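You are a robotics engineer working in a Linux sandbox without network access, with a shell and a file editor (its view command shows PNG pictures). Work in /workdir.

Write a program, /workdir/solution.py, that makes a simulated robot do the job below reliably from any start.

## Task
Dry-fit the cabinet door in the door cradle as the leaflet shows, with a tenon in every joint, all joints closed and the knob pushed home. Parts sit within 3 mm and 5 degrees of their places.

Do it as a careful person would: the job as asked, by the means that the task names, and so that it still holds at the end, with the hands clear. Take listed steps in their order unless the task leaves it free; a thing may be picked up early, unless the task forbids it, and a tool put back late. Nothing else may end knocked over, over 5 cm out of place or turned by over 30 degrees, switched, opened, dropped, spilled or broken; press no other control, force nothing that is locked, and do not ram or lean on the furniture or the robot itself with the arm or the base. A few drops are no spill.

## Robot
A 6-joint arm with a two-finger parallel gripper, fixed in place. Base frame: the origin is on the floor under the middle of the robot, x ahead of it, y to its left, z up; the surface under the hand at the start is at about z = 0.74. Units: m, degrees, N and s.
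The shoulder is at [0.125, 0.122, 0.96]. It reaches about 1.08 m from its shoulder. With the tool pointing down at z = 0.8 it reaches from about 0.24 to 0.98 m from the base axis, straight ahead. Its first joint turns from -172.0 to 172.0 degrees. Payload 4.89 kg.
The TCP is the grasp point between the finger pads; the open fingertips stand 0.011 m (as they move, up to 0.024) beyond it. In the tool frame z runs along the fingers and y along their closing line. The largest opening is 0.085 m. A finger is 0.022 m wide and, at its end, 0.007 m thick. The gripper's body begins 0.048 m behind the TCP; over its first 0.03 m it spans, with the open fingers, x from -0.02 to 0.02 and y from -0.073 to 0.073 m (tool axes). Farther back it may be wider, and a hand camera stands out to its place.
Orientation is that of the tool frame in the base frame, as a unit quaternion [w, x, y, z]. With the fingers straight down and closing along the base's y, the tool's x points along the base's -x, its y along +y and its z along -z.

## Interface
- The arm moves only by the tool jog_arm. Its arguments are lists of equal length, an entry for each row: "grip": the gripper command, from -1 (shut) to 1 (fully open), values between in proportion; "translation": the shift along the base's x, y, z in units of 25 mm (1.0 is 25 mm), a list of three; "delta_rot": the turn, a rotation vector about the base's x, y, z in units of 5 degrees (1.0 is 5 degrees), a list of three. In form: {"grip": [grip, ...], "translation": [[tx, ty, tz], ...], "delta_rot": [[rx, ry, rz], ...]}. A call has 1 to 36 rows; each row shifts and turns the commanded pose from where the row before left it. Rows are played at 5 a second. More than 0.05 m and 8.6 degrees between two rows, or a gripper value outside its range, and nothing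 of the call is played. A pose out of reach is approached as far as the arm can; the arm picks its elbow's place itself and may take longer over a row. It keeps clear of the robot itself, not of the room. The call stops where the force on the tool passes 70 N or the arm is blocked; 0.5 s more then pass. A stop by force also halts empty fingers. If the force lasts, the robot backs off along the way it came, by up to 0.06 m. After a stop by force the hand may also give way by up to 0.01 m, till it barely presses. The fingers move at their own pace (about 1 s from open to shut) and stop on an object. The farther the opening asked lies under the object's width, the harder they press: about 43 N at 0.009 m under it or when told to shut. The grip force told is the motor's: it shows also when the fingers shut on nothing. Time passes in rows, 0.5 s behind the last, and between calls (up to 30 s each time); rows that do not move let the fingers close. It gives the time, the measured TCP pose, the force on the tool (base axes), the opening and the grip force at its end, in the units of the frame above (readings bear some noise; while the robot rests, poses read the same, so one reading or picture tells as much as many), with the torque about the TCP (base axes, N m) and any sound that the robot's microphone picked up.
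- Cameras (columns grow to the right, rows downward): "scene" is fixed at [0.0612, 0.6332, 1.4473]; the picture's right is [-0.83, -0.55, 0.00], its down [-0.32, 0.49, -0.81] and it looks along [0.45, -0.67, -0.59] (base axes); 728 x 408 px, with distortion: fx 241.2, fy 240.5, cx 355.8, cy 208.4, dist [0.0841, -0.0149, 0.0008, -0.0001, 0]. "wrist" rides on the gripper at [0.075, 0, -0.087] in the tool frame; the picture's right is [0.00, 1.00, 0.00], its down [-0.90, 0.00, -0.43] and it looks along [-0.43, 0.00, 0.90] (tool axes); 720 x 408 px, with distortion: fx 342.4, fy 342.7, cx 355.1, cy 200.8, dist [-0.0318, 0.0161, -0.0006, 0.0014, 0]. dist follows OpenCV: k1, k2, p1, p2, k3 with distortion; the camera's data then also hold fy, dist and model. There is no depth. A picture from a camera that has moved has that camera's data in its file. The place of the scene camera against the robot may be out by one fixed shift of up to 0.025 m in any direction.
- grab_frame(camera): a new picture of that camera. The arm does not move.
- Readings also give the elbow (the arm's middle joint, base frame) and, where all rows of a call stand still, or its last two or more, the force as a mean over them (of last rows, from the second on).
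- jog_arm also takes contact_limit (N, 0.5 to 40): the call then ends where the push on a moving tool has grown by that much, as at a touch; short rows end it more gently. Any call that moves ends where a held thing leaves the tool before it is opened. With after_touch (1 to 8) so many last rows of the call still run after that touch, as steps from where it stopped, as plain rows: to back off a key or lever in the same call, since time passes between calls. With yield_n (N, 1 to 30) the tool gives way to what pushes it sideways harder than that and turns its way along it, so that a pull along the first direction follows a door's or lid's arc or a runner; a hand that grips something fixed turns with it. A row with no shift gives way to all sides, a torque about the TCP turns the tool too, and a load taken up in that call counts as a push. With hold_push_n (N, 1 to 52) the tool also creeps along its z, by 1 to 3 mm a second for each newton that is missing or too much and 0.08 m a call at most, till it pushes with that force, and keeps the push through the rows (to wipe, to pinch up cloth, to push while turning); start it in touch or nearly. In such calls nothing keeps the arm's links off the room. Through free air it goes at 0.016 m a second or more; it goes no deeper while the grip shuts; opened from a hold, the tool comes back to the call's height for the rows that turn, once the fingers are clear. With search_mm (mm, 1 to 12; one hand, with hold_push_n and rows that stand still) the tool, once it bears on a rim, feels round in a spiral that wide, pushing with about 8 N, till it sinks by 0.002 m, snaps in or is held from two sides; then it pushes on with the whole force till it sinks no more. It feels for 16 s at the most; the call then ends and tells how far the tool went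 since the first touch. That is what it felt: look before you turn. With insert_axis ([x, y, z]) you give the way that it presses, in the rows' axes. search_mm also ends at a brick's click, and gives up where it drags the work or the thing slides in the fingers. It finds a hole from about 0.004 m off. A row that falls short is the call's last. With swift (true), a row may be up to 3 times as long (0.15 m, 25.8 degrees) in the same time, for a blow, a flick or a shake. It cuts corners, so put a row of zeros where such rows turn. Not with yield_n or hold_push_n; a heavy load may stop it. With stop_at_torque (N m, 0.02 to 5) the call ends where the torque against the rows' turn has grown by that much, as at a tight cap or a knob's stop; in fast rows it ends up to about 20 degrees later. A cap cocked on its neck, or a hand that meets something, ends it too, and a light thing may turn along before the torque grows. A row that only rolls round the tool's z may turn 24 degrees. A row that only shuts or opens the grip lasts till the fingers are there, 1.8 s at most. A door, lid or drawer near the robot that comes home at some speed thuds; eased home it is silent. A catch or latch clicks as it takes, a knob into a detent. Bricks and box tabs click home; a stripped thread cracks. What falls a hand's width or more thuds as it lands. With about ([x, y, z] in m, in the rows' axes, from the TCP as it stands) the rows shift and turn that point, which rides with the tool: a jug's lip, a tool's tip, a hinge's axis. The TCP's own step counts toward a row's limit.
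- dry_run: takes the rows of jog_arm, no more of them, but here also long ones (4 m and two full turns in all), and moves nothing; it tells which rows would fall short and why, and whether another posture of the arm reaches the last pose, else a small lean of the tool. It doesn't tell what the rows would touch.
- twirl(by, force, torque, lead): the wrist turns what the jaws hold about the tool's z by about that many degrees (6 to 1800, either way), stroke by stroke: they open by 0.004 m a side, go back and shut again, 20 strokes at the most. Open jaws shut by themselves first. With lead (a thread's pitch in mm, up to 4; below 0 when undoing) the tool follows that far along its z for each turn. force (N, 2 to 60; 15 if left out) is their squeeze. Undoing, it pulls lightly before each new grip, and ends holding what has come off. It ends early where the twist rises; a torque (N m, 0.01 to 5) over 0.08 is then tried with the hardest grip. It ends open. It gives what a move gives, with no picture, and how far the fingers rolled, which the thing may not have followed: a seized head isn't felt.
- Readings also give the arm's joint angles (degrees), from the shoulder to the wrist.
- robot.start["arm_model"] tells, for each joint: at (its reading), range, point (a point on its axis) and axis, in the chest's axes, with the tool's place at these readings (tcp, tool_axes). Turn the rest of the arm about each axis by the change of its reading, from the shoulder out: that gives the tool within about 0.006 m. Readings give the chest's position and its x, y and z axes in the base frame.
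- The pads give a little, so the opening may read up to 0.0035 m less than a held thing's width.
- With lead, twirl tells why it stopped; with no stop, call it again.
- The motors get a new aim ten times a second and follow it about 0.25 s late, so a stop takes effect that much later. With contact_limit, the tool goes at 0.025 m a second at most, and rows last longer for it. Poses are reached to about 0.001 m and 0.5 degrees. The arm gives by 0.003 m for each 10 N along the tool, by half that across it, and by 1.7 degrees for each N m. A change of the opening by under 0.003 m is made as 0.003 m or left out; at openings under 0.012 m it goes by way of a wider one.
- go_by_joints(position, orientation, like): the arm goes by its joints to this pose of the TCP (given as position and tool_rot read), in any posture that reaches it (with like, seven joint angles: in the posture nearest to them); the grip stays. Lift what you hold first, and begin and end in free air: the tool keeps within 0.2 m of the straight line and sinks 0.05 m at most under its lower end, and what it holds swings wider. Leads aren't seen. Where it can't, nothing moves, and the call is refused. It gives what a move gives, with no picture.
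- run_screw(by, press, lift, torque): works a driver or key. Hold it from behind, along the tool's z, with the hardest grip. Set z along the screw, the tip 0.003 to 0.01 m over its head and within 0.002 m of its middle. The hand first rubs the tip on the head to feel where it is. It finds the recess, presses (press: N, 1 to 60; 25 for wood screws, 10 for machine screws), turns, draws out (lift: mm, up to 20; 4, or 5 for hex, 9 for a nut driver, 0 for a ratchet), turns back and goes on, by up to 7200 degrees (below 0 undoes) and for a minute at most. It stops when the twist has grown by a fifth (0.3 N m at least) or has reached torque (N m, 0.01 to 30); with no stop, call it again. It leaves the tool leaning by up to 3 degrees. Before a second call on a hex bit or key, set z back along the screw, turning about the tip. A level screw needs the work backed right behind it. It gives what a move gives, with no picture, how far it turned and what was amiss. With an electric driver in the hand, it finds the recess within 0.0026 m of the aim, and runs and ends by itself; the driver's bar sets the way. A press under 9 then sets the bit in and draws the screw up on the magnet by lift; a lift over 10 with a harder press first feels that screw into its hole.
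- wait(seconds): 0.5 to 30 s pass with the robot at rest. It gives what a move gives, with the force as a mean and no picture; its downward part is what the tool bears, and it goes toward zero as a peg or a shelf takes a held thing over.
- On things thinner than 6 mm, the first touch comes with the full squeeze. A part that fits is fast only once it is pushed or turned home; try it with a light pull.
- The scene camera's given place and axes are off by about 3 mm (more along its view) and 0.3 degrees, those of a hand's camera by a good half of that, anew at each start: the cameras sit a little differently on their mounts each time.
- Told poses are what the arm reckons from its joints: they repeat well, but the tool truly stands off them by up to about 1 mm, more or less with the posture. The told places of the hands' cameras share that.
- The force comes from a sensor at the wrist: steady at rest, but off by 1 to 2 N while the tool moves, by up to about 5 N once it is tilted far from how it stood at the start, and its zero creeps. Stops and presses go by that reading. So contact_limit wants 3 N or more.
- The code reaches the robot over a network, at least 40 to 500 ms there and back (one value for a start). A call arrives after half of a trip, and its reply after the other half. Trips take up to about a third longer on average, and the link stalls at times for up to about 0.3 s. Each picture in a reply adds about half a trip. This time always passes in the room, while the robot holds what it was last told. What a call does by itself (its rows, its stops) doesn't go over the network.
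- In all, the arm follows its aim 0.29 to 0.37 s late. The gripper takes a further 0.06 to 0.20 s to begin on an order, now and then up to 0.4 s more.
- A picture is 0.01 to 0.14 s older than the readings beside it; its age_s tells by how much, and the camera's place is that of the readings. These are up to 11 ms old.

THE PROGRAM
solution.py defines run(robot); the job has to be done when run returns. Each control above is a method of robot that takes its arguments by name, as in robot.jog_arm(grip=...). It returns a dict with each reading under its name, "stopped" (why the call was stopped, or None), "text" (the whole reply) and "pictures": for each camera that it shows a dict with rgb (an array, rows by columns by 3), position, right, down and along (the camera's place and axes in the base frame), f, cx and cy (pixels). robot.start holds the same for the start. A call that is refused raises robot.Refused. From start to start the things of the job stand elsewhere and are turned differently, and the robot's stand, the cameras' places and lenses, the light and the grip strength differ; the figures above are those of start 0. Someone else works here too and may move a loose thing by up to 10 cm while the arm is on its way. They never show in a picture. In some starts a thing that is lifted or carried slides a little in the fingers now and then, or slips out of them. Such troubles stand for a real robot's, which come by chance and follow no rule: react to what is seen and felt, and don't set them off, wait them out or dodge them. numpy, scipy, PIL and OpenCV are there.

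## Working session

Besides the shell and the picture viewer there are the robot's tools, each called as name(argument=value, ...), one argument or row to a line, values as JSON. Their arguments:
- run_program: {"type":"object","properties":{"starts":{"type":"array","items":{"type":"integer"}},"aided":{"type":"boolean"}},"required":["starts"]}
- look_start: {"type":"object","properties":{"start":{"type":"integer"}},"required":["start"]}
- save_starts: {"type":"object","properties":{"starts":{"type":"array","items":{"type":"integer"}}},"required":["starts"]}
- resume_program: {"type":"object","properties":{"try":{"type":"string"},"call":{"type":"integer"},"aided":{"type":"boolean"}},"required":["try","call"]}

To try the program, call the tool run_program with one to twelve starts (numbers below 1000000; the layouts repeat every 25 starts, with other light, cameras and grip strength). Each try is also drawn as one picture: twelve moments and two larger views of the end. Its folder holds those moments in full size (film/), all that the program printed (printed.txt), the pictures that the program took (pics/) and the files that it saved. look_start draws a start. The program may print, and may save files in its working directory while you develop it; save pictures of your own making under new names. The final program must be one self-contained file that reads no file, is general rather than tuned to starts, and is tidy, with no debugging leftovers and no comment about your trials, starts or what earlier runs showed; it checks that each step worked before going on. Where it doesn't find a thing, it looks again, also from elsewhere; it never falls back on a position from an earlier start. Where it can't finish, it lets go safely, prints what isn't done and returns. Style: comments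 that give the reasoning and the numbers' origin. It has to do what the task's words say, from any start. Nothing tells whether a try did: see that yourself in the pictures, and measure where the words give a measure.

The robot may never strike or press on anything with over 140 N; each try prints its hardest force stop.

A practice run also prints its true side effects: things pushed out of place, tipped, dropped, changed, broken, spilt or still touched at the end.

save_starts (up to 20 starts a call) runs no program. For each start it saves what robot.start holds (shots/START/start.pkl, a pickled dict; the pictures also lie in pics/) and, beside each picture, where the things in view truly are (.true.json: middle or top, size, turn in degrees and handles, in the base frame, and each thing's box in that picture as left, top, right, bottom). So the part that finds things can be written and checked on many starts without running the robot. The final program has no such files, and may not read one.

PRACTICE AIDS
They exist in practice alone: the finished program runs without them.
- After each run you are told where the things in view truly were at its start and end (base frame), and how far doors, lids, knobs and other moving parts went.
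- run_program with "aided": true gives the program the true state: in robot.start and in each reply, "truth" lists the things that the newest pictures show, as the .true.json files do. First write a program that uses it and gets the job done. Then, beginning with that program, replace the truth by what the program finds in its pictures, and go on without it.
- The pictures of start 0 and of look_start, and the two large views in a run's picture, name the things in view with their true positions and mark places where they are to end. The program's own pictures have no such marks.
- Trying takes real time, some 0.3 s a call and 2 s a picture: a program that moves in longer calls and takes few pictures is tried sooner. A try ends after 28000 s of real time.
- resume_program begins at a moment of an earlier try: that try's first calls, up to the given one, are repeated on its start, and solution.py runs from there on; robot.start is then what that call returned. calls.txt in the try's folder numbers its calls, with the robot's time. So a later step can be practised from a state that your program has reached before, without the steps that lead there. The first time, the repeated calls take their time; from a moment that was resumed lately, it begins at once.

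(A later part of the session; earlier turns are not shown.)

View /workdir/runs/017_start25/film.png

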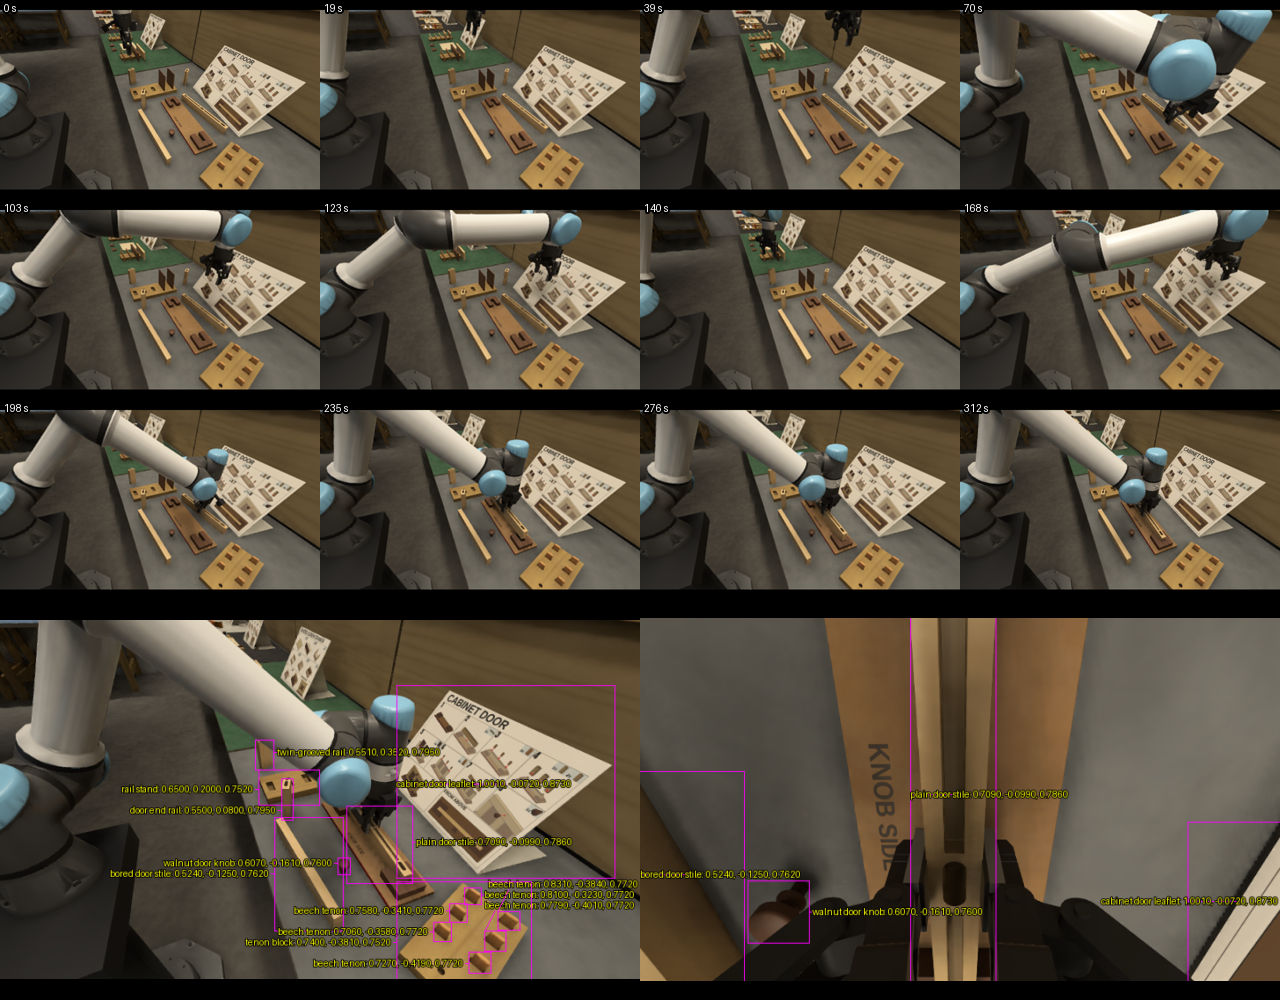

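```bash
cd /workdir && ls && ls runs | tail -30 && cat build.sh && wc -l src/*.py && cat src/a_geometry.py src/b_shapes.py
```

```text
P0.pkl
__pycache__
build.sh
dev.py
g1.py
g2.py
g3.py
g4.py
geo.py
knob.py
lay.py
lib0.py
lib1.py
main.py
mont.py
pics
rec.py
runs
shots
solution.py
src
start0
summ.py
t1.py
t2.py
t3.py
t4.py
002_start1
003_start0
004_start0
005_start0
006_start0
007_start0
008_start0
009_start0
010_start0
011_start0
012_start25
012_start26
012_start27
012_start28
012_start29
012_start30
012_start31
012_start32
012_start33
012_start34
012_start35
012_start36
013_start25
014_start25
015_start25
016_start25
017_start25
#!/bin/bash
cd /workdir
if [ "$1" = final ]; then cat src/[a-y]_*.py | grep -v '^ *note(' > solution.py; else cat src/[a-z]_*.py $1 > solution.py; fi
python3 -m py_compile solution.py
  120 src/a_geometry.py
  222 src/b_shapes.py
  237 src/c_vision.py
  103 src/d_search.py
  144 src/e_arm.py
  268 src/f_hand.py
  283 src/g_job.py
   42 src/z_debug.py
 1419 total
"""Dry-fit the cabinet door in its cradle, in the order of the leaflet.

The program keeps a model of every thing on the bench and fits the models' edges to the pictures
of the wrist camera.  Each part is looked at just before it is taken, again in the hand and again
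where it was put.  Lengths are in mm and angles in degrees; a pose is a 4 x 4 matrix.
"""
import itertools

import cv2
import numpy as np
from numpy.linalg import inv, norm
from scipy import fft
from scipy.spatial.transform import Rotation

TABLE = 740.0
X, Y, Z = np.eye(3)


class Failed(Exception):
    """A step did not work; the text tells what was seen or felt."""


# ---------------------------------------------------------------------------------------------
# Poses and boxes
# ---------------------------------------------------------------------------------------------

def shift(x=0.0, y=0.0, z=0.0):
    pose = np.eye(4)
    pose[:3, 3] = x, y, z
    return pose


def turn(x=0.0, y=0.0, z=0.0):
    """The pose that turns by this rotation vector."""
    pose = np.eye(4)
    pose[:3, :3] = cv2.Rodrigues(np.radians([x, y, z]))[0]
    return pose


def apply(pose, points):
    return np.asarray(points) @ pose[:3, :3].T + pose[:3, 3]


def rotation_between(a, b):
    """The rotation vector, in base axes, that turns pose a into pose b."""
    return Rotation.from_matrix(b[:3, :3] @ a[:3, :3].T).as_rotvec(degrees=True)


def nudged(pose, step):
    """The pose after a shift (step[:3]) and a turn about its origin (step[3:]), in base axes."""
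    result = turn(*step[3:]) @ pose
    result[:3, 3] = pose[:3, 3] + step[:3]
    return result


def between(a, b, share):
    return nudged(a, share * np.r_[b[:3, 3] - a[:3, 3], rotation_between(a, b)])


def heading(pose):
    return np.degrees(np.arctan2(pose[1, 0], pose[0, 0]))


def unit(vectors):
    return vectors / np.maximum(norm(vectors, axis=-1, keepdims=True), 1e-9)


def box(x0, x1, y0, y1, z0, z1):
    """A box is the matrix that maps the cube from -1 to 1 onto it, so a pose can multiply it."""
    scale = np.diag([abs(x1 - x0) / 2, abs(y1 - y0) / 2, abs(z1 - z0) / 2, 1])
    return shift((x0 + x1) / 2, (y0 + y1) / 2, (z0 + z1) / 2) @ scale


def rod(a, b, across, half_width, half_depth, overhang=0.0):
    """The box along the line from a to b whose width lies in the direction `across`."""
    along = unit(b - a)
    result = shift(*(a + b) / 2)
    result[:3, :3] = np.c_[along * (norm(b - a) / 2 + overhang), across * half_width,
                           np.cross(along, across) * half_depth]
    return result


def grown(boxes, margin):
    result = np.array(boxes)
    result[..., :3, :3] *= 1 + margin / norm(result[..., :3, :3], axis=-2, keepdims=True)
    return result


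def corners(boxes):
    cube = np.array([(*signs, 1) for signs in itertools.product((-1, 1), repeat=3)])
    return (boxes @ cube.T)[..., :3, :].swapaxes(-1, -2).reshape(-1, 3)


def clearance(these, those, enough=40.0):
    """The least gap between two sets of boxes (below 0: overlap), by separating axes."""
    extent_a, extent_b = abs(these[:, :3, :3]).sum(2), abs(those[:, :3, :3]).sum(2)
    apart = abs(these[:, None, :3, 3] - those[:, :3, 3]) - extent_a[:, None] - extent_b
    i, j = np.nonzero(apart.max(2) < enough)
    if len(i) == 0:
        return enough
    a, b = these[i, :3, :3], those[j, :3, :3]
    edges_a, edges_b = unit(a.swapaxes(1, 2)), unit(b.swapaxes(1, 2))
    crossed = np.cross(edges_a[:, :, None], edges_b[:, None]).reshape(-1, 9, 3)
    # Parallel edges span no axis; the small term puts a harmless one in its place.
    axes = unit(np.concatenate([edges_a, edges_b, crossed + 1e-6 * Z], axis=1))
    offset = (these[i, :3, 3] - those[j, :3, 3])[..., None]
    gaps = abs(axes @ offset)[..., 0] - abs(axes @ a).sum(2) - abs(axes @ b).sum(2)
    return min(enough, gaps.max(1).min())


def hidden(points, eye, boxes):
    """Which of the points lie behind (or in) one of the boxes, seen from the eye."""
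    into = inv(boxes)
    start = (into[:, :3, :3] @ eye + into[:, :3, 3])[:, None]
    ray = (points - eye) @ into[:, :3, :3].swapaxes(1, 2) + 1e-12
    near, far = (-1 - start) / ray, (1 - start) / ray
    enter, leave = np.minimum(near, far).max(2), np.maximum(near, far).min(2)
    return ((enter < leave) & (enter < 1) & (leave > 0)).any(0)


# ---------------------------------------------------------------------------------------------
# The things' shapes, measured from close pictures.  A part's origin is its middle; as it stands
# in the door, its x runs along the door, its y through the door and its z up.
# ---------------------------------------------------------------------------------------------

MORTISES = (-127.0, 0.0, 127.0)  # along a stile
MORTISE_DEPTH = 20.5
GROOVE_DEPTH = 8.0
BORE_HEIGHT = 8.5                # over the bored stile's middle, in its -y face
CRADLE_FLOOR = 12.0              # over the table
SOCKETS = [(x, y) for y in (-25, 30, 85) for x in (-32, 32)]  # of the tenon block
SLOTS = (60, 120)                # of the stand, along its y
SHEET = turn(x=-27) @ shift(z=148.5) @ turn(x=90)  # the leaflet's face
NO_EDGES = np.empty((0, 12))


def line(a, b, faces, spacing):
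    """Samples of a straight edge: point, direction and the normals of the faces that show it."""
    a, b = np.array(a, float), np.array(b, float)
    length = norm(b - a)
    count = max(2, round(length / spacing))
    margin = min(1.5, length / 4)  # the blur rounds the corners
    points = a + np.linspace(margin, length - margin, count)[:, None] * unit(b - a)
    return np.c_[points, np.tile(np.r_[unit(b - a), faces[0], faces[-1]], (count, 1))]


def box_edges(solid, spacing):
    edges = []
    for along, i, j in ((0, 1, 2), (1, 2, 0), (2, 0, 1)):
        for s, t in itertools.product((-1, 1), repeat=2):
            faces = s * np.eye(3)[i], t * np.eye(3)[j]
            ends = [apply(solid, faces[0] + faces[1] + e * np.eye(3)[along]) for e in (-1, 1)]
            edges.append(line(*ends, faces, spacing))
    return np.vstack(edges)


def moved_edges(pose, edges):
    result = (edges.reshape(-1, 4, 3) @ pose[:3, :3].T).reshape(-1, 12)
    result[:, :3] += pose[:3, 3]
    return result


def rectangle(face, length, width, spacing):
    """The rim of a square-cornered hole round the origin of `face`, whose z is the normal."""
    ring = [(length * x / 2, width * y / 2, 0) for x, y in ((1, 1), (-1, 1), (-1, -1), (1, -1))]
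    sides = [line(a, b, [Z], spacing) for a, b in zip(ring, np.roll(ring, 1, axis=0))]
    return moved_edges(face, np.vstack(sides))


def oval(face, length, width):
    """The rim of a round-ended hole; a circle where length and width are the same."""
    radius, half = width / 2, (length - width) / 2
    edges = []
    for angle in np.radians(np.arange(11.25, 360, 22.5)):
        c, s = np.cos(angle), np.sin(angle)
        edges.append([np.r_[np.sign(c) * half + radius * c, radius * s, 0, -s, c, 0, Z, Z]])
    if half > 0:
        edges += [line((-half, y, 0), (half, y, 0), [Z], 3) for y in (-radius, radius)]
    return moved_edges(face, np.vstack(edges))


def turned_solid(profile, half_length=0.0):
    """Surface points of a convex turned body, given as (radius, z), drawn out along x."""
    angles = np.radians(np.arange(3.75, 360, 7.5))
    c, s = np.cos(angles), np.sin(angles)
    return np.vstack([np.c_[np.sign(c) * half_length + r * c, r * s, z + 0 * c]
                      for r, z in profile])


class Shape:
    """Boxes (they hide things and are kept clear of), sharp edges and rounded convex bodies."""

    def __init__(self, name, boxes, edges, bodies=(), symmetries=()):
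        self.name = name
        self.boxes = np.array(boxes)
        self.edges = np.vstack(edges)
        self.bodies = bodies
        self.symmetries = [np.eye(4), *symmetries]
        self.half = corners(self.boxes).max(0)


HALF_TURNS = [turn(z=180), turn(x=180), turn(y=180)]


def stile_shape(name, bored):
    solid = box(-150, 150, -10, 10, -22.5, 22.5)
    face = turn(x=180 * bored) @ shift(z=22.5)
    edges = [box_edges(solid, 5)]
    edges += [oval(face @ shift(x), 22.8, 8.8) for x in MORTISES]
    edges += [rectangle(face @ shift(x), 97, 7, 5) for x in (-63.5, 63.5)]
    if bored:
        edges.append(oval(shift(0, -10, BORE_HEIGHT) @ turn(x=90), 10, 10))
    return Shape(name, [solid], edges, symmetries=[] if bored else HALF_TURNS[:1])


def rail_shape(name, grooves, symmetries):
    solid = box(-23, 23, -10, 10, -55, 55)
    edges = [box_edges(solid, 3.5)]
    for side in grooves:
        edges[0] = edges[0][(side * edges[0][:, 0] < 22.9) | (abs(edges[0][:, 1]) > 4.5)]
        rim, floor = side * 23, side * (23 - GROOVE_DEPTH)
        edges += [line((rim, y, -55), (rim, y, 55), [side * X], 6) for y in (-3.5, 3.5)]
        for end in (-1, 1):
            z = 55 * end
            edges += [line((rim, y, z), (floor, y, z), [end * Z], 2.5) for y in (-3.5, 3.5)]
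            edges.append(line((floor, -3.5, z), (floor, 3.5, z), [end * Z], 2))
    edges += [oval(turn(x=flip) @ shift(z=55), 22.8, 8.8) for flip in (0, 180)]
    return Shape(name, [solid], edges, symmetries=symmetries)


def tenon_shape():
    """Of the 1 mm chamfer at each end, it is the rim towards the sides that shows."""
    rim = oval(shift(z=19), 22, 8)
    outward = unit(rim[:, :3] * (1, 1, 0) - np.clip(rim[:, :1], -7, 7) * X)
    rim[:, 6:9] = rim[:, 9:] = outward
    body = turned_solid([(3, -20), (4, -19), (4, 19), (3, 20)], half_length=7)
    return Shape("tenon", [box(-11, 11, -4, 4, -20, 20)], [rim, moved_edges(turn(x=180), rim)],
                 [body], HALF_TURNS)


def panel_shape():
    solid = box(-47.5, 47.5, -3, 3, -62, 62)
    return Shape("panel", [solid], [box_edges(solid, 4)], symmetries=HALF_TURNS)


def knob_shape():
    """The knob stands on its peg: 14 mm of peg, then the collar, the neck and the head."""
    profiles = ([(3.9, -20), (4.55, -19.3), (4.55, -6)],
                [(8.7, -6.2), (8.7, -3.6), (6.4, -1)],
                [(6.4, -1), (6.4, 5)],
                [(6.4, 4), (11.4, 7.1), (13.8, 9.1), (13.8, 16.6), (7, 19.5), (0.1, 20)])
    boxes = [box(-5, 5, -5, 5, -20, -6), box(-9, 9, -9, 9, -6, 6), box(-14, 14, -14, 14, 6, 20)]
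    return Shape("knob", boxes, [NO_EDGES], [turned_solid(p) for p in profiles],
                 [turn(z=angle) for angle in range(30, 360, 30)])


def cradle_shape():
    """The origin is on the table; the side marked KNOB SIDE is -y."""
    plate, top = box(-180, 180, -55, 55, 0, CRADLE_FLOOR), 34
    boxes, edges = [plate], [box_edges(plate, 8)]
    outline = [(105, -34), (171.5, -34), (171.5, 34), (105, 34),
               (105, 11), (151, 11), (151, -11), (105, -11)]
    for end in (np.eye(4), turn(z=180)):
        boxes += [end @ box(*plan, CRADLE_FLOOR, top)
                  for plan in ((105, 171.5, -34, -11), (105, 171.5, 11, 34), (151, 171.5, -11, 11))]
        edges += [moved_edges(end, line((*a, top), (*b, top), [Z], 3.5))
                  for a, b in zip(outline, np.roll(outline, 1, axis=0))]
    return Shape("cradle", boxes, edges)


def block_shape():
    solid = box(-60, 60, -110, 110, -12, 12)
    return Shape("tenon block", [solid], [box_edges(solid, 6), oval(shift(0, -80, 12), 11, 11)])


def stand_shape():
    solid = box(-60, 60, -145, 145, -12, 12)
    pockets = [rectangle(shift(0, y, 12), 48, 22, 6) for y in (0, -60, -120)]
    return Shape("stand", [solid], [box_edges(solid, 7), *pockets])


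def leaflet_shape():
    """An A3 card that leans back on a prop; the origin is the middle of its front lower edge."""
    boxes = [SHEET @ box(-215, 215, -148.5, 153, -8, 2), box(-210, 210, 75, 195, 0, 135)]
    return Shape("leaflet", boxes, [NO_EDGES])


PLAIN_STILE = stile_shape("plain stile", bored=False)
BORED_STILE = stile_shape("bored stile", bored=True)
END_RAIL = rail_shape("end rail", [1], [turn(x=180)])
TWIN_RAIL = rail_shape("twin-grooved rail", [-1, 1], HALF_TURNS)
TENON, PANEL, KNOB = tenon_shape(), panel_shape(), knob_shape()
CRADLE, BLOCK, STAND, LEAFLET = cradle_shape(), block_shape(), stand_shape(), leaflet_shape()


class Thing:
    def __init__(self, shape, pose):
        self.shape = shape
        self.pose = pose

    @property
    def place(self):
        return self.pose[:3, 3]

    @property
    def boxes(self):
        return self.pose @ self.shape.boxes


def boxes_of(things, without=()):
    return np.concatenate([np.empty((0, 4, 4))] + [t.boxes for t in things if t not in without])


# The wrist camera's nominal place in the tool frame, from the robot's description.
CAMERA = shift(75, 0, -87.2) @ turn(y=-25.5) @ turn(z=90)
DOWN = turn(y=180)  # the tool pointing down, its camera on the -x side


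def fingertip(opening):
    """How far the fingertips stand beyond the TCP: they swing on links of 57 mm, 11 to 24 mm."""
    return np.sqrt(57.0 ** 2 - (opening / 2 - 6) ** 2) - 33


def finger_boxes(opening):
    """Both fingers in the tool frame: pad, its back, and the inner and outer links."""
    y, tip = opening / 2, fingertip(opening)
    finger = np.array([
        box(-11, 11, y, y + 7.5, tip - 38, tip),
        box(-8, 8, y + 7, y + 14, tip - 38, tip - 9),
        box(-14, 14, y + 2, y + 32, tip - 57, tip - 37),
        rod(np.array([0, y + 7.5, tip - 44]), np.array([0, 13, -77]), X, 20, 6, 6),
        rod(np.array([0, y + 25.5, tip - 51]), np.array([0, 55 + y / 6, -64 - y / 2]), X, 11, 7, 7)])
    return np.concatenate([finger, turn(z=180) @ finger])


def hand_boxes(opening):
    """The fingers, the palm with its links, the gripper's base, the camera and its bracket."""
    body = [box(-20, 20, -62, 62, -95, -62), box(-40, 40, -42, 42, -190, -72),
            CAMERA @ box(-24, 24, -24, 24, -30, 4), box(30, 85, -10, 10, -135, -100)]
    return np.concatenate([finger_boxes(opening), body])
```

```bash
cd /workdir && cat src/c_vision.py src/d_search.py
```

```text
# ---------------------------------------------------------------------------------------------
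# Seeing: fitting a shape's edges to the wrist camera's pictures
# ---------------------------------------------------------------------------------------------

class Lens:
    """The wrist camera's optics, and its mount, which differs a little from the told one."""

    def __init__(self, picture):
        self.focal = np.array([picture["f"], picture["fy"]])
        self.centre = np.array([picture["cx"], picture["cy"]])
        self.distortion = picture["dist"]
        self.size = np.array(picture["rgb"].shape[1::-1])
        self.mount = CAMERA

    def project(self, points):
        """Pixels of points in the camera's frame; those far out of view land far outside."""
        x, y = np.clip(points[:, :2] / np.maximum(points[:, 2:], 1e-3), -2, 2).T
        k1, k2, p1, p2, k3 = self.distortion
        r2 = x * x + y * y
        radial = 1 + r2 * (k1 + r2 * (k2 + r2 * k3))
        return self.centre + self.focal * np.c_[
            x * radial + 2 * p1 * x * y + p2 * (r2 + 2 * x * x),
            y * radial + 2 * p2 * x * y + p1 * (r2 + 2 * y * y)]

    def shows(self, pixels, border=4):
        return ((pixels > border) & (pixels < self.size - 1 - border)).all(1)


def outline(thing, project):
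    """Samples (point, direction) along the silhouette of a thing's rounded bodies."""
    clouds = [apply(thing.pose, body) for body in thing.shape.bodies]
    pixels = [project(cloud).astype(np.float32) for cloud in clouds]
    hulls = [cv2.convexHull(p, returnPoints=False)[:, 0] for p in pixels]
    result = []
    for k, (cloud, hull) in enumerate(zip(clouds, hulls)):
        ring = np.r_[hull, hull[0]]
        run = np.r_[0, np.cumsum(norm(np.diff(pixels[k][ring], axis=0), axis=1))]
        marks = np.arange(1, run[-1] - 1, max(2.5, run[-1] / 70))
        before, points, after = (
            np.array([np.interp(marks + d, run, c) for c in cloud[ring].T]).T for d in (-1, 0, 1))
        others = [p[h] for i, (p, h) in enumerate(zip(pixels, hulls)) if i != k]
        free = [all(cv2.pointPolygonTest(other, tuple(pixel), True) < -1 for other in others)
                for pixel in project(points)]
        result.append(np.c_[points, unit(after - before)][np.array(free, bool)])
    return result


class View:
    """One picture of the wrist camera, with the tool's pose and the fingers that are in it."""

    def __init__(self, lens, picture, position, opening):
        self.lens = lens
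        # The camera's axes are told with more digits than the tool's own orientation.
        axes = np.array([picture["right"], picture["down"], picture["along"]]).T
        self.tool = shift(*position)
        self.tool[:3, :3] = Rotation.from_matrix(axes).as_matrix() @ CAMERA[:3, :3].T
        self.fingers = self.tool @ grown(finger_boxes(opening), 1.0)
        self.image = cv2.GaussianBlur(picture["rgb"].astype(np.float32), (0, 0), 0.7)
        # An edge is as sure as it stands out from the grain, which the median slope measures.
        self.grain = max(1.0, np.median(norm(self.image[:, 1:] - self.image[:, :-1], axis=2)))

    @property
    def camera(self):
        return self.tool @ self.lens.mount

    def project(self, points):
        return self.lens.project(apply(inv(self.camera), points))

    def sample(self, pixels):
        pixels = pixels.astype(np.float32)
        return cv2.remap(self.image, pixels[..., 0], pixels[..., 1], cv2.INTER_CUBIC,
                         borderMode=cv2.BORDER_REPLICATE)

    def unmasked(self):
        """1 where the picture shows the room, 0 where it shows the fingers."""
        mask = np.ones(self.image.shape[:2], np.uint8)
        for finger in self.fingers:
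            cv2.fillConvexPoly(mask, cv2.convexHull(self.project(corners(finger)).astype(np.int32)), 0)
        return cv2.erode(mask, np.ones((9, 9)), borderValue=0)

    def sees(self, points, obstacles):
        blockers = np.concatenate([self.fingers, obstacles])
        return self.lens.shows(self.project(points)) & ~hidden(points, self.camera[:3, 3], blockers)

    def edges(self, thing, things):
        """The samples (point, direction) of a thing's edges that this picture can show."""
        edges = moved_edges(thing.pose, thing.shape.edges)
        to_eye = unit(self.camera[:3, 3] - edges[:, :3])
        facing = np.maximum((edges[:, 6:9] * to_eye).sum(1), (edges[:, 9:] * to_eye).sum(1))
        edges = np.vstack([edges[facing > 0.12, :6], *outline(thing, self.project)])
        # Shrunk a little, the boxes do not hide the edges that lie in their own faces.
        solids = grown(boxes_of([*things, thing], [thing] if thing.shape.bodies else []), -0.3)
        return edges[self.sees(edges[:, :3], solids)]


class Tracks:
    """For each edge sample in a view: the picture's slope along a short track across the edge,
    and how far along that track (px) a step of the thing or of the camera's mount moves it."""

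    STEP = 0.5

    def __init__(self, view, thing, things, reach):
        edges = view.edges(thing, things)
        self.count = len(edges)
        if self.count == 0:
            return
        into = inv(view.camera)
        self.points, local = edges[:, :3], apply(into, edges[:, :3])
        self.pixels = view.lens.project(local)
        along = unit(view.project(self.points + 0.1 * edges[:, 3:]) - self.pixels)
        self.across = along[:, ::-1] * (-1, 1)
        pull = np.c_[self.across, -(self.across * local[:, :2]).sum(1) / local[:, 2]]
        pull *= view.lens.focal[0] / local[:, 2:]
        force = pull @ into[:3, :3]
        self.by_thing = np.c_[force, np.radians(np.cross(self.points - thing.place, force))]
        self.by_mount = -np.c_[pull, np.radians(np.cross(local, pull))]

        spots = np.arange(-reach - 1, reach + 1.1, self.STEP)
        tracks = self.pixels[:, None] + spots[:, None] * self.across[:, None]
        colours = np.mean([view.sample(tracks + d * along[:, None]) for d in (-1, 0, 1)], axis=0)
        self.spots = spots[1:-1]
        self.slope = norm(colours[:, 2:] - colours[:, :-2], axis=2) / view.grain
        self.ridges = np.zeros_like(self.slope)
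        middle = self.slope[:, 1:-1]
        self.ridges[:, 1:-1] = middle * (middle >= self.slope[:, 2:]) * (middle > self.slope[:, :-2])

    def nearest(self, reach):
        """Where the likeliest edge lies on each track (px), and how sure it is (0 to 1)."""
        sure = sureness(self.ridges)
        best = (sure * np.exp(-0.5 * (self.spots / (0.6 * reach)) ** 2)).argmax(1)
        best, rows = np.clip(best, 1, len(self.spots) - 2), np.arange(self.count)
        a, b, c = (self.slope[rows, best + d] for d in (-1, 0, 1))
        offsets = self.spots[best] + self.STEP * (a - c) / (2 * np.minimum(a - 2 * b + c, -1e-6))
        return np.clip(offsets, -reach - 1, reach + 1), sure[rows, best]


def sureness(slope):
    """Half sure at three times the grain; beyond that a stronger edge counts little more."""
    return slope ** 2 / (slope ** 2 + 9)


def tracks_of(thing, views, things, reach):
    return [t for t in (Tracks(view, thing, things, reach) for view in views) if t.count]


def support(thing, views, things):
    """For each edge sample in view: how well the picture bears it out (0 to 1), and the
    direction in which it pins the thing down."""
    rows = [np.empty((0, 4))]
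    for tracks in tracks_of(thing, views, things, 2):
        offsets, sure = tracks.nearest(2)
        rows.append(np.c_[sure * np.exp(-0.5 * (offsets / 0.8) ** 2), unit(tracks.by_thing[:, :3])])
    rows = np.vstack(rows)
    return rows[:, 0], rows[:, 1:]


def agreement(thing, views, things):
    """The share of a thing's edges in view that the pictures bear out."""
    scores, _ = support(thing, views, things)
    return scores.sum() / max(len(scores), 12)


def weakest_agreement(thing, views, things):
    """The same for the level direction that is borne out least: a model that has slid along
    some long edge still agrees well on the whole, but not here."""
    scores, directions = support(thing, views, things)
    level = directions[:, :2]
    shares = np.linalg.solve(level.T @ level + np.eye(2), level.T @ (scores[:, None] * level))
    return np.linalg.eigvals(shares).real.min()


def evidence(thing, views, things):
    """A sum for telling like shapes apart: edges that show add to it, missing ones take away."""
    return (support(thing, views, things)[0] - 0.35).sum()


def freedom(frame, shifts, turns, about=None):
    """How a pose is expected to stray: the columns are one standard deviation along and about
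    each axis of `frame`.  The turns are about the point `about`, given from the pose's origin."""
    axes = frame[:3, :3]
    result = np.zeros((6, 6))
    result[:3, :3], result[3:, 3:] = axes * shifts, axes * turns
    if about is not None:
        result[:3, 3:] = np.cross(about, np.radians(result[3:, 3:].T)).T
    return result


def snap(thing, views, things, spread):
    """Move a thing to the best of many trial poses; this tells close parallel edges apart."""
    reach = 30
    all_tracks = tracks_of(thing, views, things, reach)
    if not all_tracks:
        return
    moves = np.vstack([t.by_thing for t in all_tracks]) @ spread
    ridges = sureness(np.vstack([t.ridges for t in all_tracks])).astype(np.float32)
    spots, rows = all_tracks[0].spots, np.arange(len(moves))[:, None]
    random = np.random.default_rng(0)
    best = np.zeros((6, 1))
    for scatter, blur in ((1.2, 2.5), (0.4, 1.5), (0.15, 0.8)):
        bell = np.exp(-0.5 * ((spots[:, None] - spots) / blur) ** 2).astype(np.float32)
        support = np.max([np.roll(ridges, d, axis=1) * bell[0, abs(d)]
                          for d in range(-int(5 * blur), int(5 * blur) + 1)], axis=0)
        support[:, [0, -1]] = 0
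        trials = np.c_[best, np.repeat(best, 1200 // best.shape[1], axis=1)]
        trials[:, best.shape[1]:] += scatter * random.normal(size=(6, 1200))
        columns = np.rint((moves @ trials - spots[0]) / Tracks.STEP).astype(int)
        scores = support[rows, np.clip(columns, 0, len(spots) - 1)].mean(0)
        best = trials[:, np.argsort(0.004 * (trials ** 2).sum(0) - scores)[:12]]
    thing.pose = nudged(thing.pose, spread @ best[:, 0])


def fit(thing, views, things, spread, search=True, mount_spread=np.zeros((6, 6))):
    """Fit a thing's pose (and the camera's mount, if that is let free) to the views."""
    start, lens = thing.pose, views[0].lens
    if search:
        snap(thing, views, things, spread)
    strayed = np.zeros(12)  # in standard deviations
    strayed[:6] = np.linalg.pinv(spread) @ np.r_[thing.place - start[:3, 3],
                                                 rotation_between(start, thing.pose)]
    for reach in (6, 4, 3, 2, 2) if mount_spread.any() else (3, 2, 2):
        all_tracks = tracks_of(thing, views, things, reach)
        if not all_tracks:
            break
        moves = np.vstack([np.c_[t.by_thing @ spread, t.by_mount @ mount_spread] for t in all_tracks])
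        offsets, sure = np.hstack([t.nearest(reach) for t in all_tracks])
        step = np.zeros(12)
        for _ in range(8):
            # Neighbouring samples share their errors, so each counts as good to only 0.7 px.
            weights = sure / (1 + ((offsets - moves @ step) / (reach / 4)) ** 2) / 0.7 ** 2
            step = np.linalg.solve(moves.T @ (weights[:, None] * moves) + np.eye(12),
                                   moves.T @ (weights * offsets) - strayed)
        strayed += step
        thing.pose = nudged(thing.pose, spread @ step[:6])
        lens.mount = lens.mount @ nudged(np.eye(4), mount_spread @ step[6:])
    return agreement(thing, views, things)


# ---------------------------------------------------------------------------------------------
# Finding: where on the bench a shape's top outline shows in several pictures at once
# ---------------------------------------------------------------------------------------------

CELL = 2.0
BENCH_X = np.arange(340.0, 1140.0, CELL)
BENCH_Y = np.arange(-740.0, 540.0, CELL)
UPRIGHT = np.eye(4)


def resting(shape, attitude, floor=TABLE):
    """The pose of a shape that rests in this attitude over the base frame's origin."""
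    return shift(z=floor - corners(attitude @ shape.boxes)[:, 2].min()) @ attitude


def on_level(shifts, heading_spread, rise=0.0):
    """The spread of a thing that rests on a level top, whose height is known to `rise`."""
    return freedom(UPRIGHT, (shifts, shifts, rise), (0, 0, heading_spread))


class Survey:
    """A set of views in which things are searched for."""

    def __init__(self, views):
        self.views = views
        self.spectra = {}

    def spectrum(self, height):
        """The views' edges laid onto the level plane at this height, as a Fourier transform.

        An edge is a complex number of twice its angle.  Edges that truly lie at this height fall
        on the same cell from every view and add up; all others smear out.
        """
        if height not in self.spectra:
            grid = np.stack(np.meshgrid(BENCH_X, BENCH_Y, [height], indexing="ij"), -1)[:, :, 0]
            total, count = np.zeros(grid.shape[:2], np.complex64), np.zeros(grid.shape[:2])
            for view in self.views:
                pixels = view.project(grid.reshape(-1, 3)).reshape(*grid.shape[:2], 2)
                plan = cv2.GaussianBlur(view.sample(pixels), (0, 0), 0.7)
                slope = np.gradient(plan, axis=0) + 1j * np.gradient(plan, axis=1)
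                field = (slope ** 2).sum(2) / view.grain ** 2
                shown = cv2.remap(view.unmasked(), pixels.astype(np.float32), None, cv2.INTER_NEAREST)
                total += shown * field / (abs(field) + 16)
                count += shown
            self.spectra[height] = fft.fft2((total / np.maximum(count, 1.5)).astype(np.complex64))
        return self.spectra[height]

    def candidates(self, shape, rest, number):
        """The poses, best first, at which the shape's level outline matches the laid-out edges."""
        edges = moved_edges(rest, shape.edges)[:, :6]
        if shape.bodies:
            edges = np.vstack(outline(Thing(shape, rest), lambda points: points[:, :2]))
        else:
            edges = edges[edges[:, 2] > edges[:, 2].max() - 0.1]
        spectrum = self.spectrum(round(edges[:, 2].mean()))
        points, normals = edges[:, :2] @ (1, 1j), edges[:, 3:5] @ (1j, -1)
        best = np.full(spectrum.shape, -1.0)
        headings = np.zeros(spectrum.shape)
        # From one heading to the next the outline's far end moves by two cells.  Only the stand
        # looks much different after half a turn.
        for angle in np.arange(0, np.pi * (1 + (shape is STAND)), 2 * CELL / abs(points).max()):
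            cells = points * np.exp(1j * angle) / CELL
            pattern = np.zeros(spectrum.shape, np.complex64)
            np.add.at(pattern, (np.rint(cells.real).astype(int), np.rint(cells.imag).astype(int)),
                      (normals * np.exp(1j * angle)) ** 2)
            match = fft.ifft2(spectrum * fft.fft2(pattern).conj()).real / len(points)
            headings[match > best] = np.degrees(angle)
            best = np.maximum(best, match)
        i, j = np.nonzero(best == cv2.dilate(best, np.ones((9, 9))))
        order = np.argsort(-best[i, j])[:number]
        return [(best[i, j], shift(BENCH_X[i], BENCH_Y[j]) @ turn(z=headings[i, j]) @ rest)
                for i, j in zip(i[order], j[order])]

    def leaflet(self):
        """The leaflet is found as the sheet that is white inside its edges and not outside."""
        u, v = np.meshgrid(np.linspace(-225, 225, 16), np.linspace(-163.5, 163.5, 12))
        inside = ((abs(u) < 210) & (abs(v) < 148.5)).ravel()
        marks = apply(SHEET, np.c_[u.ravel(), v.ravel(), 0 * u.ravel()])
        # In its least channel paper is the brightest thing in view; table and oak stay under 80 %.
        least = [view.image.min(2) * view.unmasked() for view in self.views]
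        paper = np.percentile(least, 99.7)
        whites = [np.clip((image / paper - 0.74) / 0.12, 0, 1).astype(np.float32) for image in least]

        def match(trials):
            flat = (marks[:, :2] @ (1, 1j)) * np.exp(1j * np.radians(trials[:, 2:]))
            points = np.stack([flat.real + trials[:, :1], flat.imag + trials[:, 1:2],
                               0 * flat.real + marks[:, 2] + TABLE], -1).reshape(-1, 3)
            white = 0
            for view, mask in zip(self.views, whites):
                pixels = view.project(points).astype(np.float32).reshape(len(trials), -1, 2)
                white = white + cv2.remap(mask, pixels, None, cv2.INTER_LINEAR)
            return white[:, inside].sum(1) - 3 * white[:, ~inside].sum(1)

        random = np.random.default_rng(0)
        trials = random.uniform((750, -450, -115), (1150, 300, -65), (1500, 3))
        for scatter in (25, 12, 6, 3):
            best = trials[np.argsort(-match(trials))[:10]]
            steps = random.normal(size=(400, 3)) * (scatter, scatter, scatter / 5)
            trials = np.vstack([best, np.repeat(best, 40, axis=0) + steps])
        x, y, angle = trials[match(trials).argmax()]
        return Thing(LEAFLET, shift(x, y, TABLE) @ turn(z=angle))
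```

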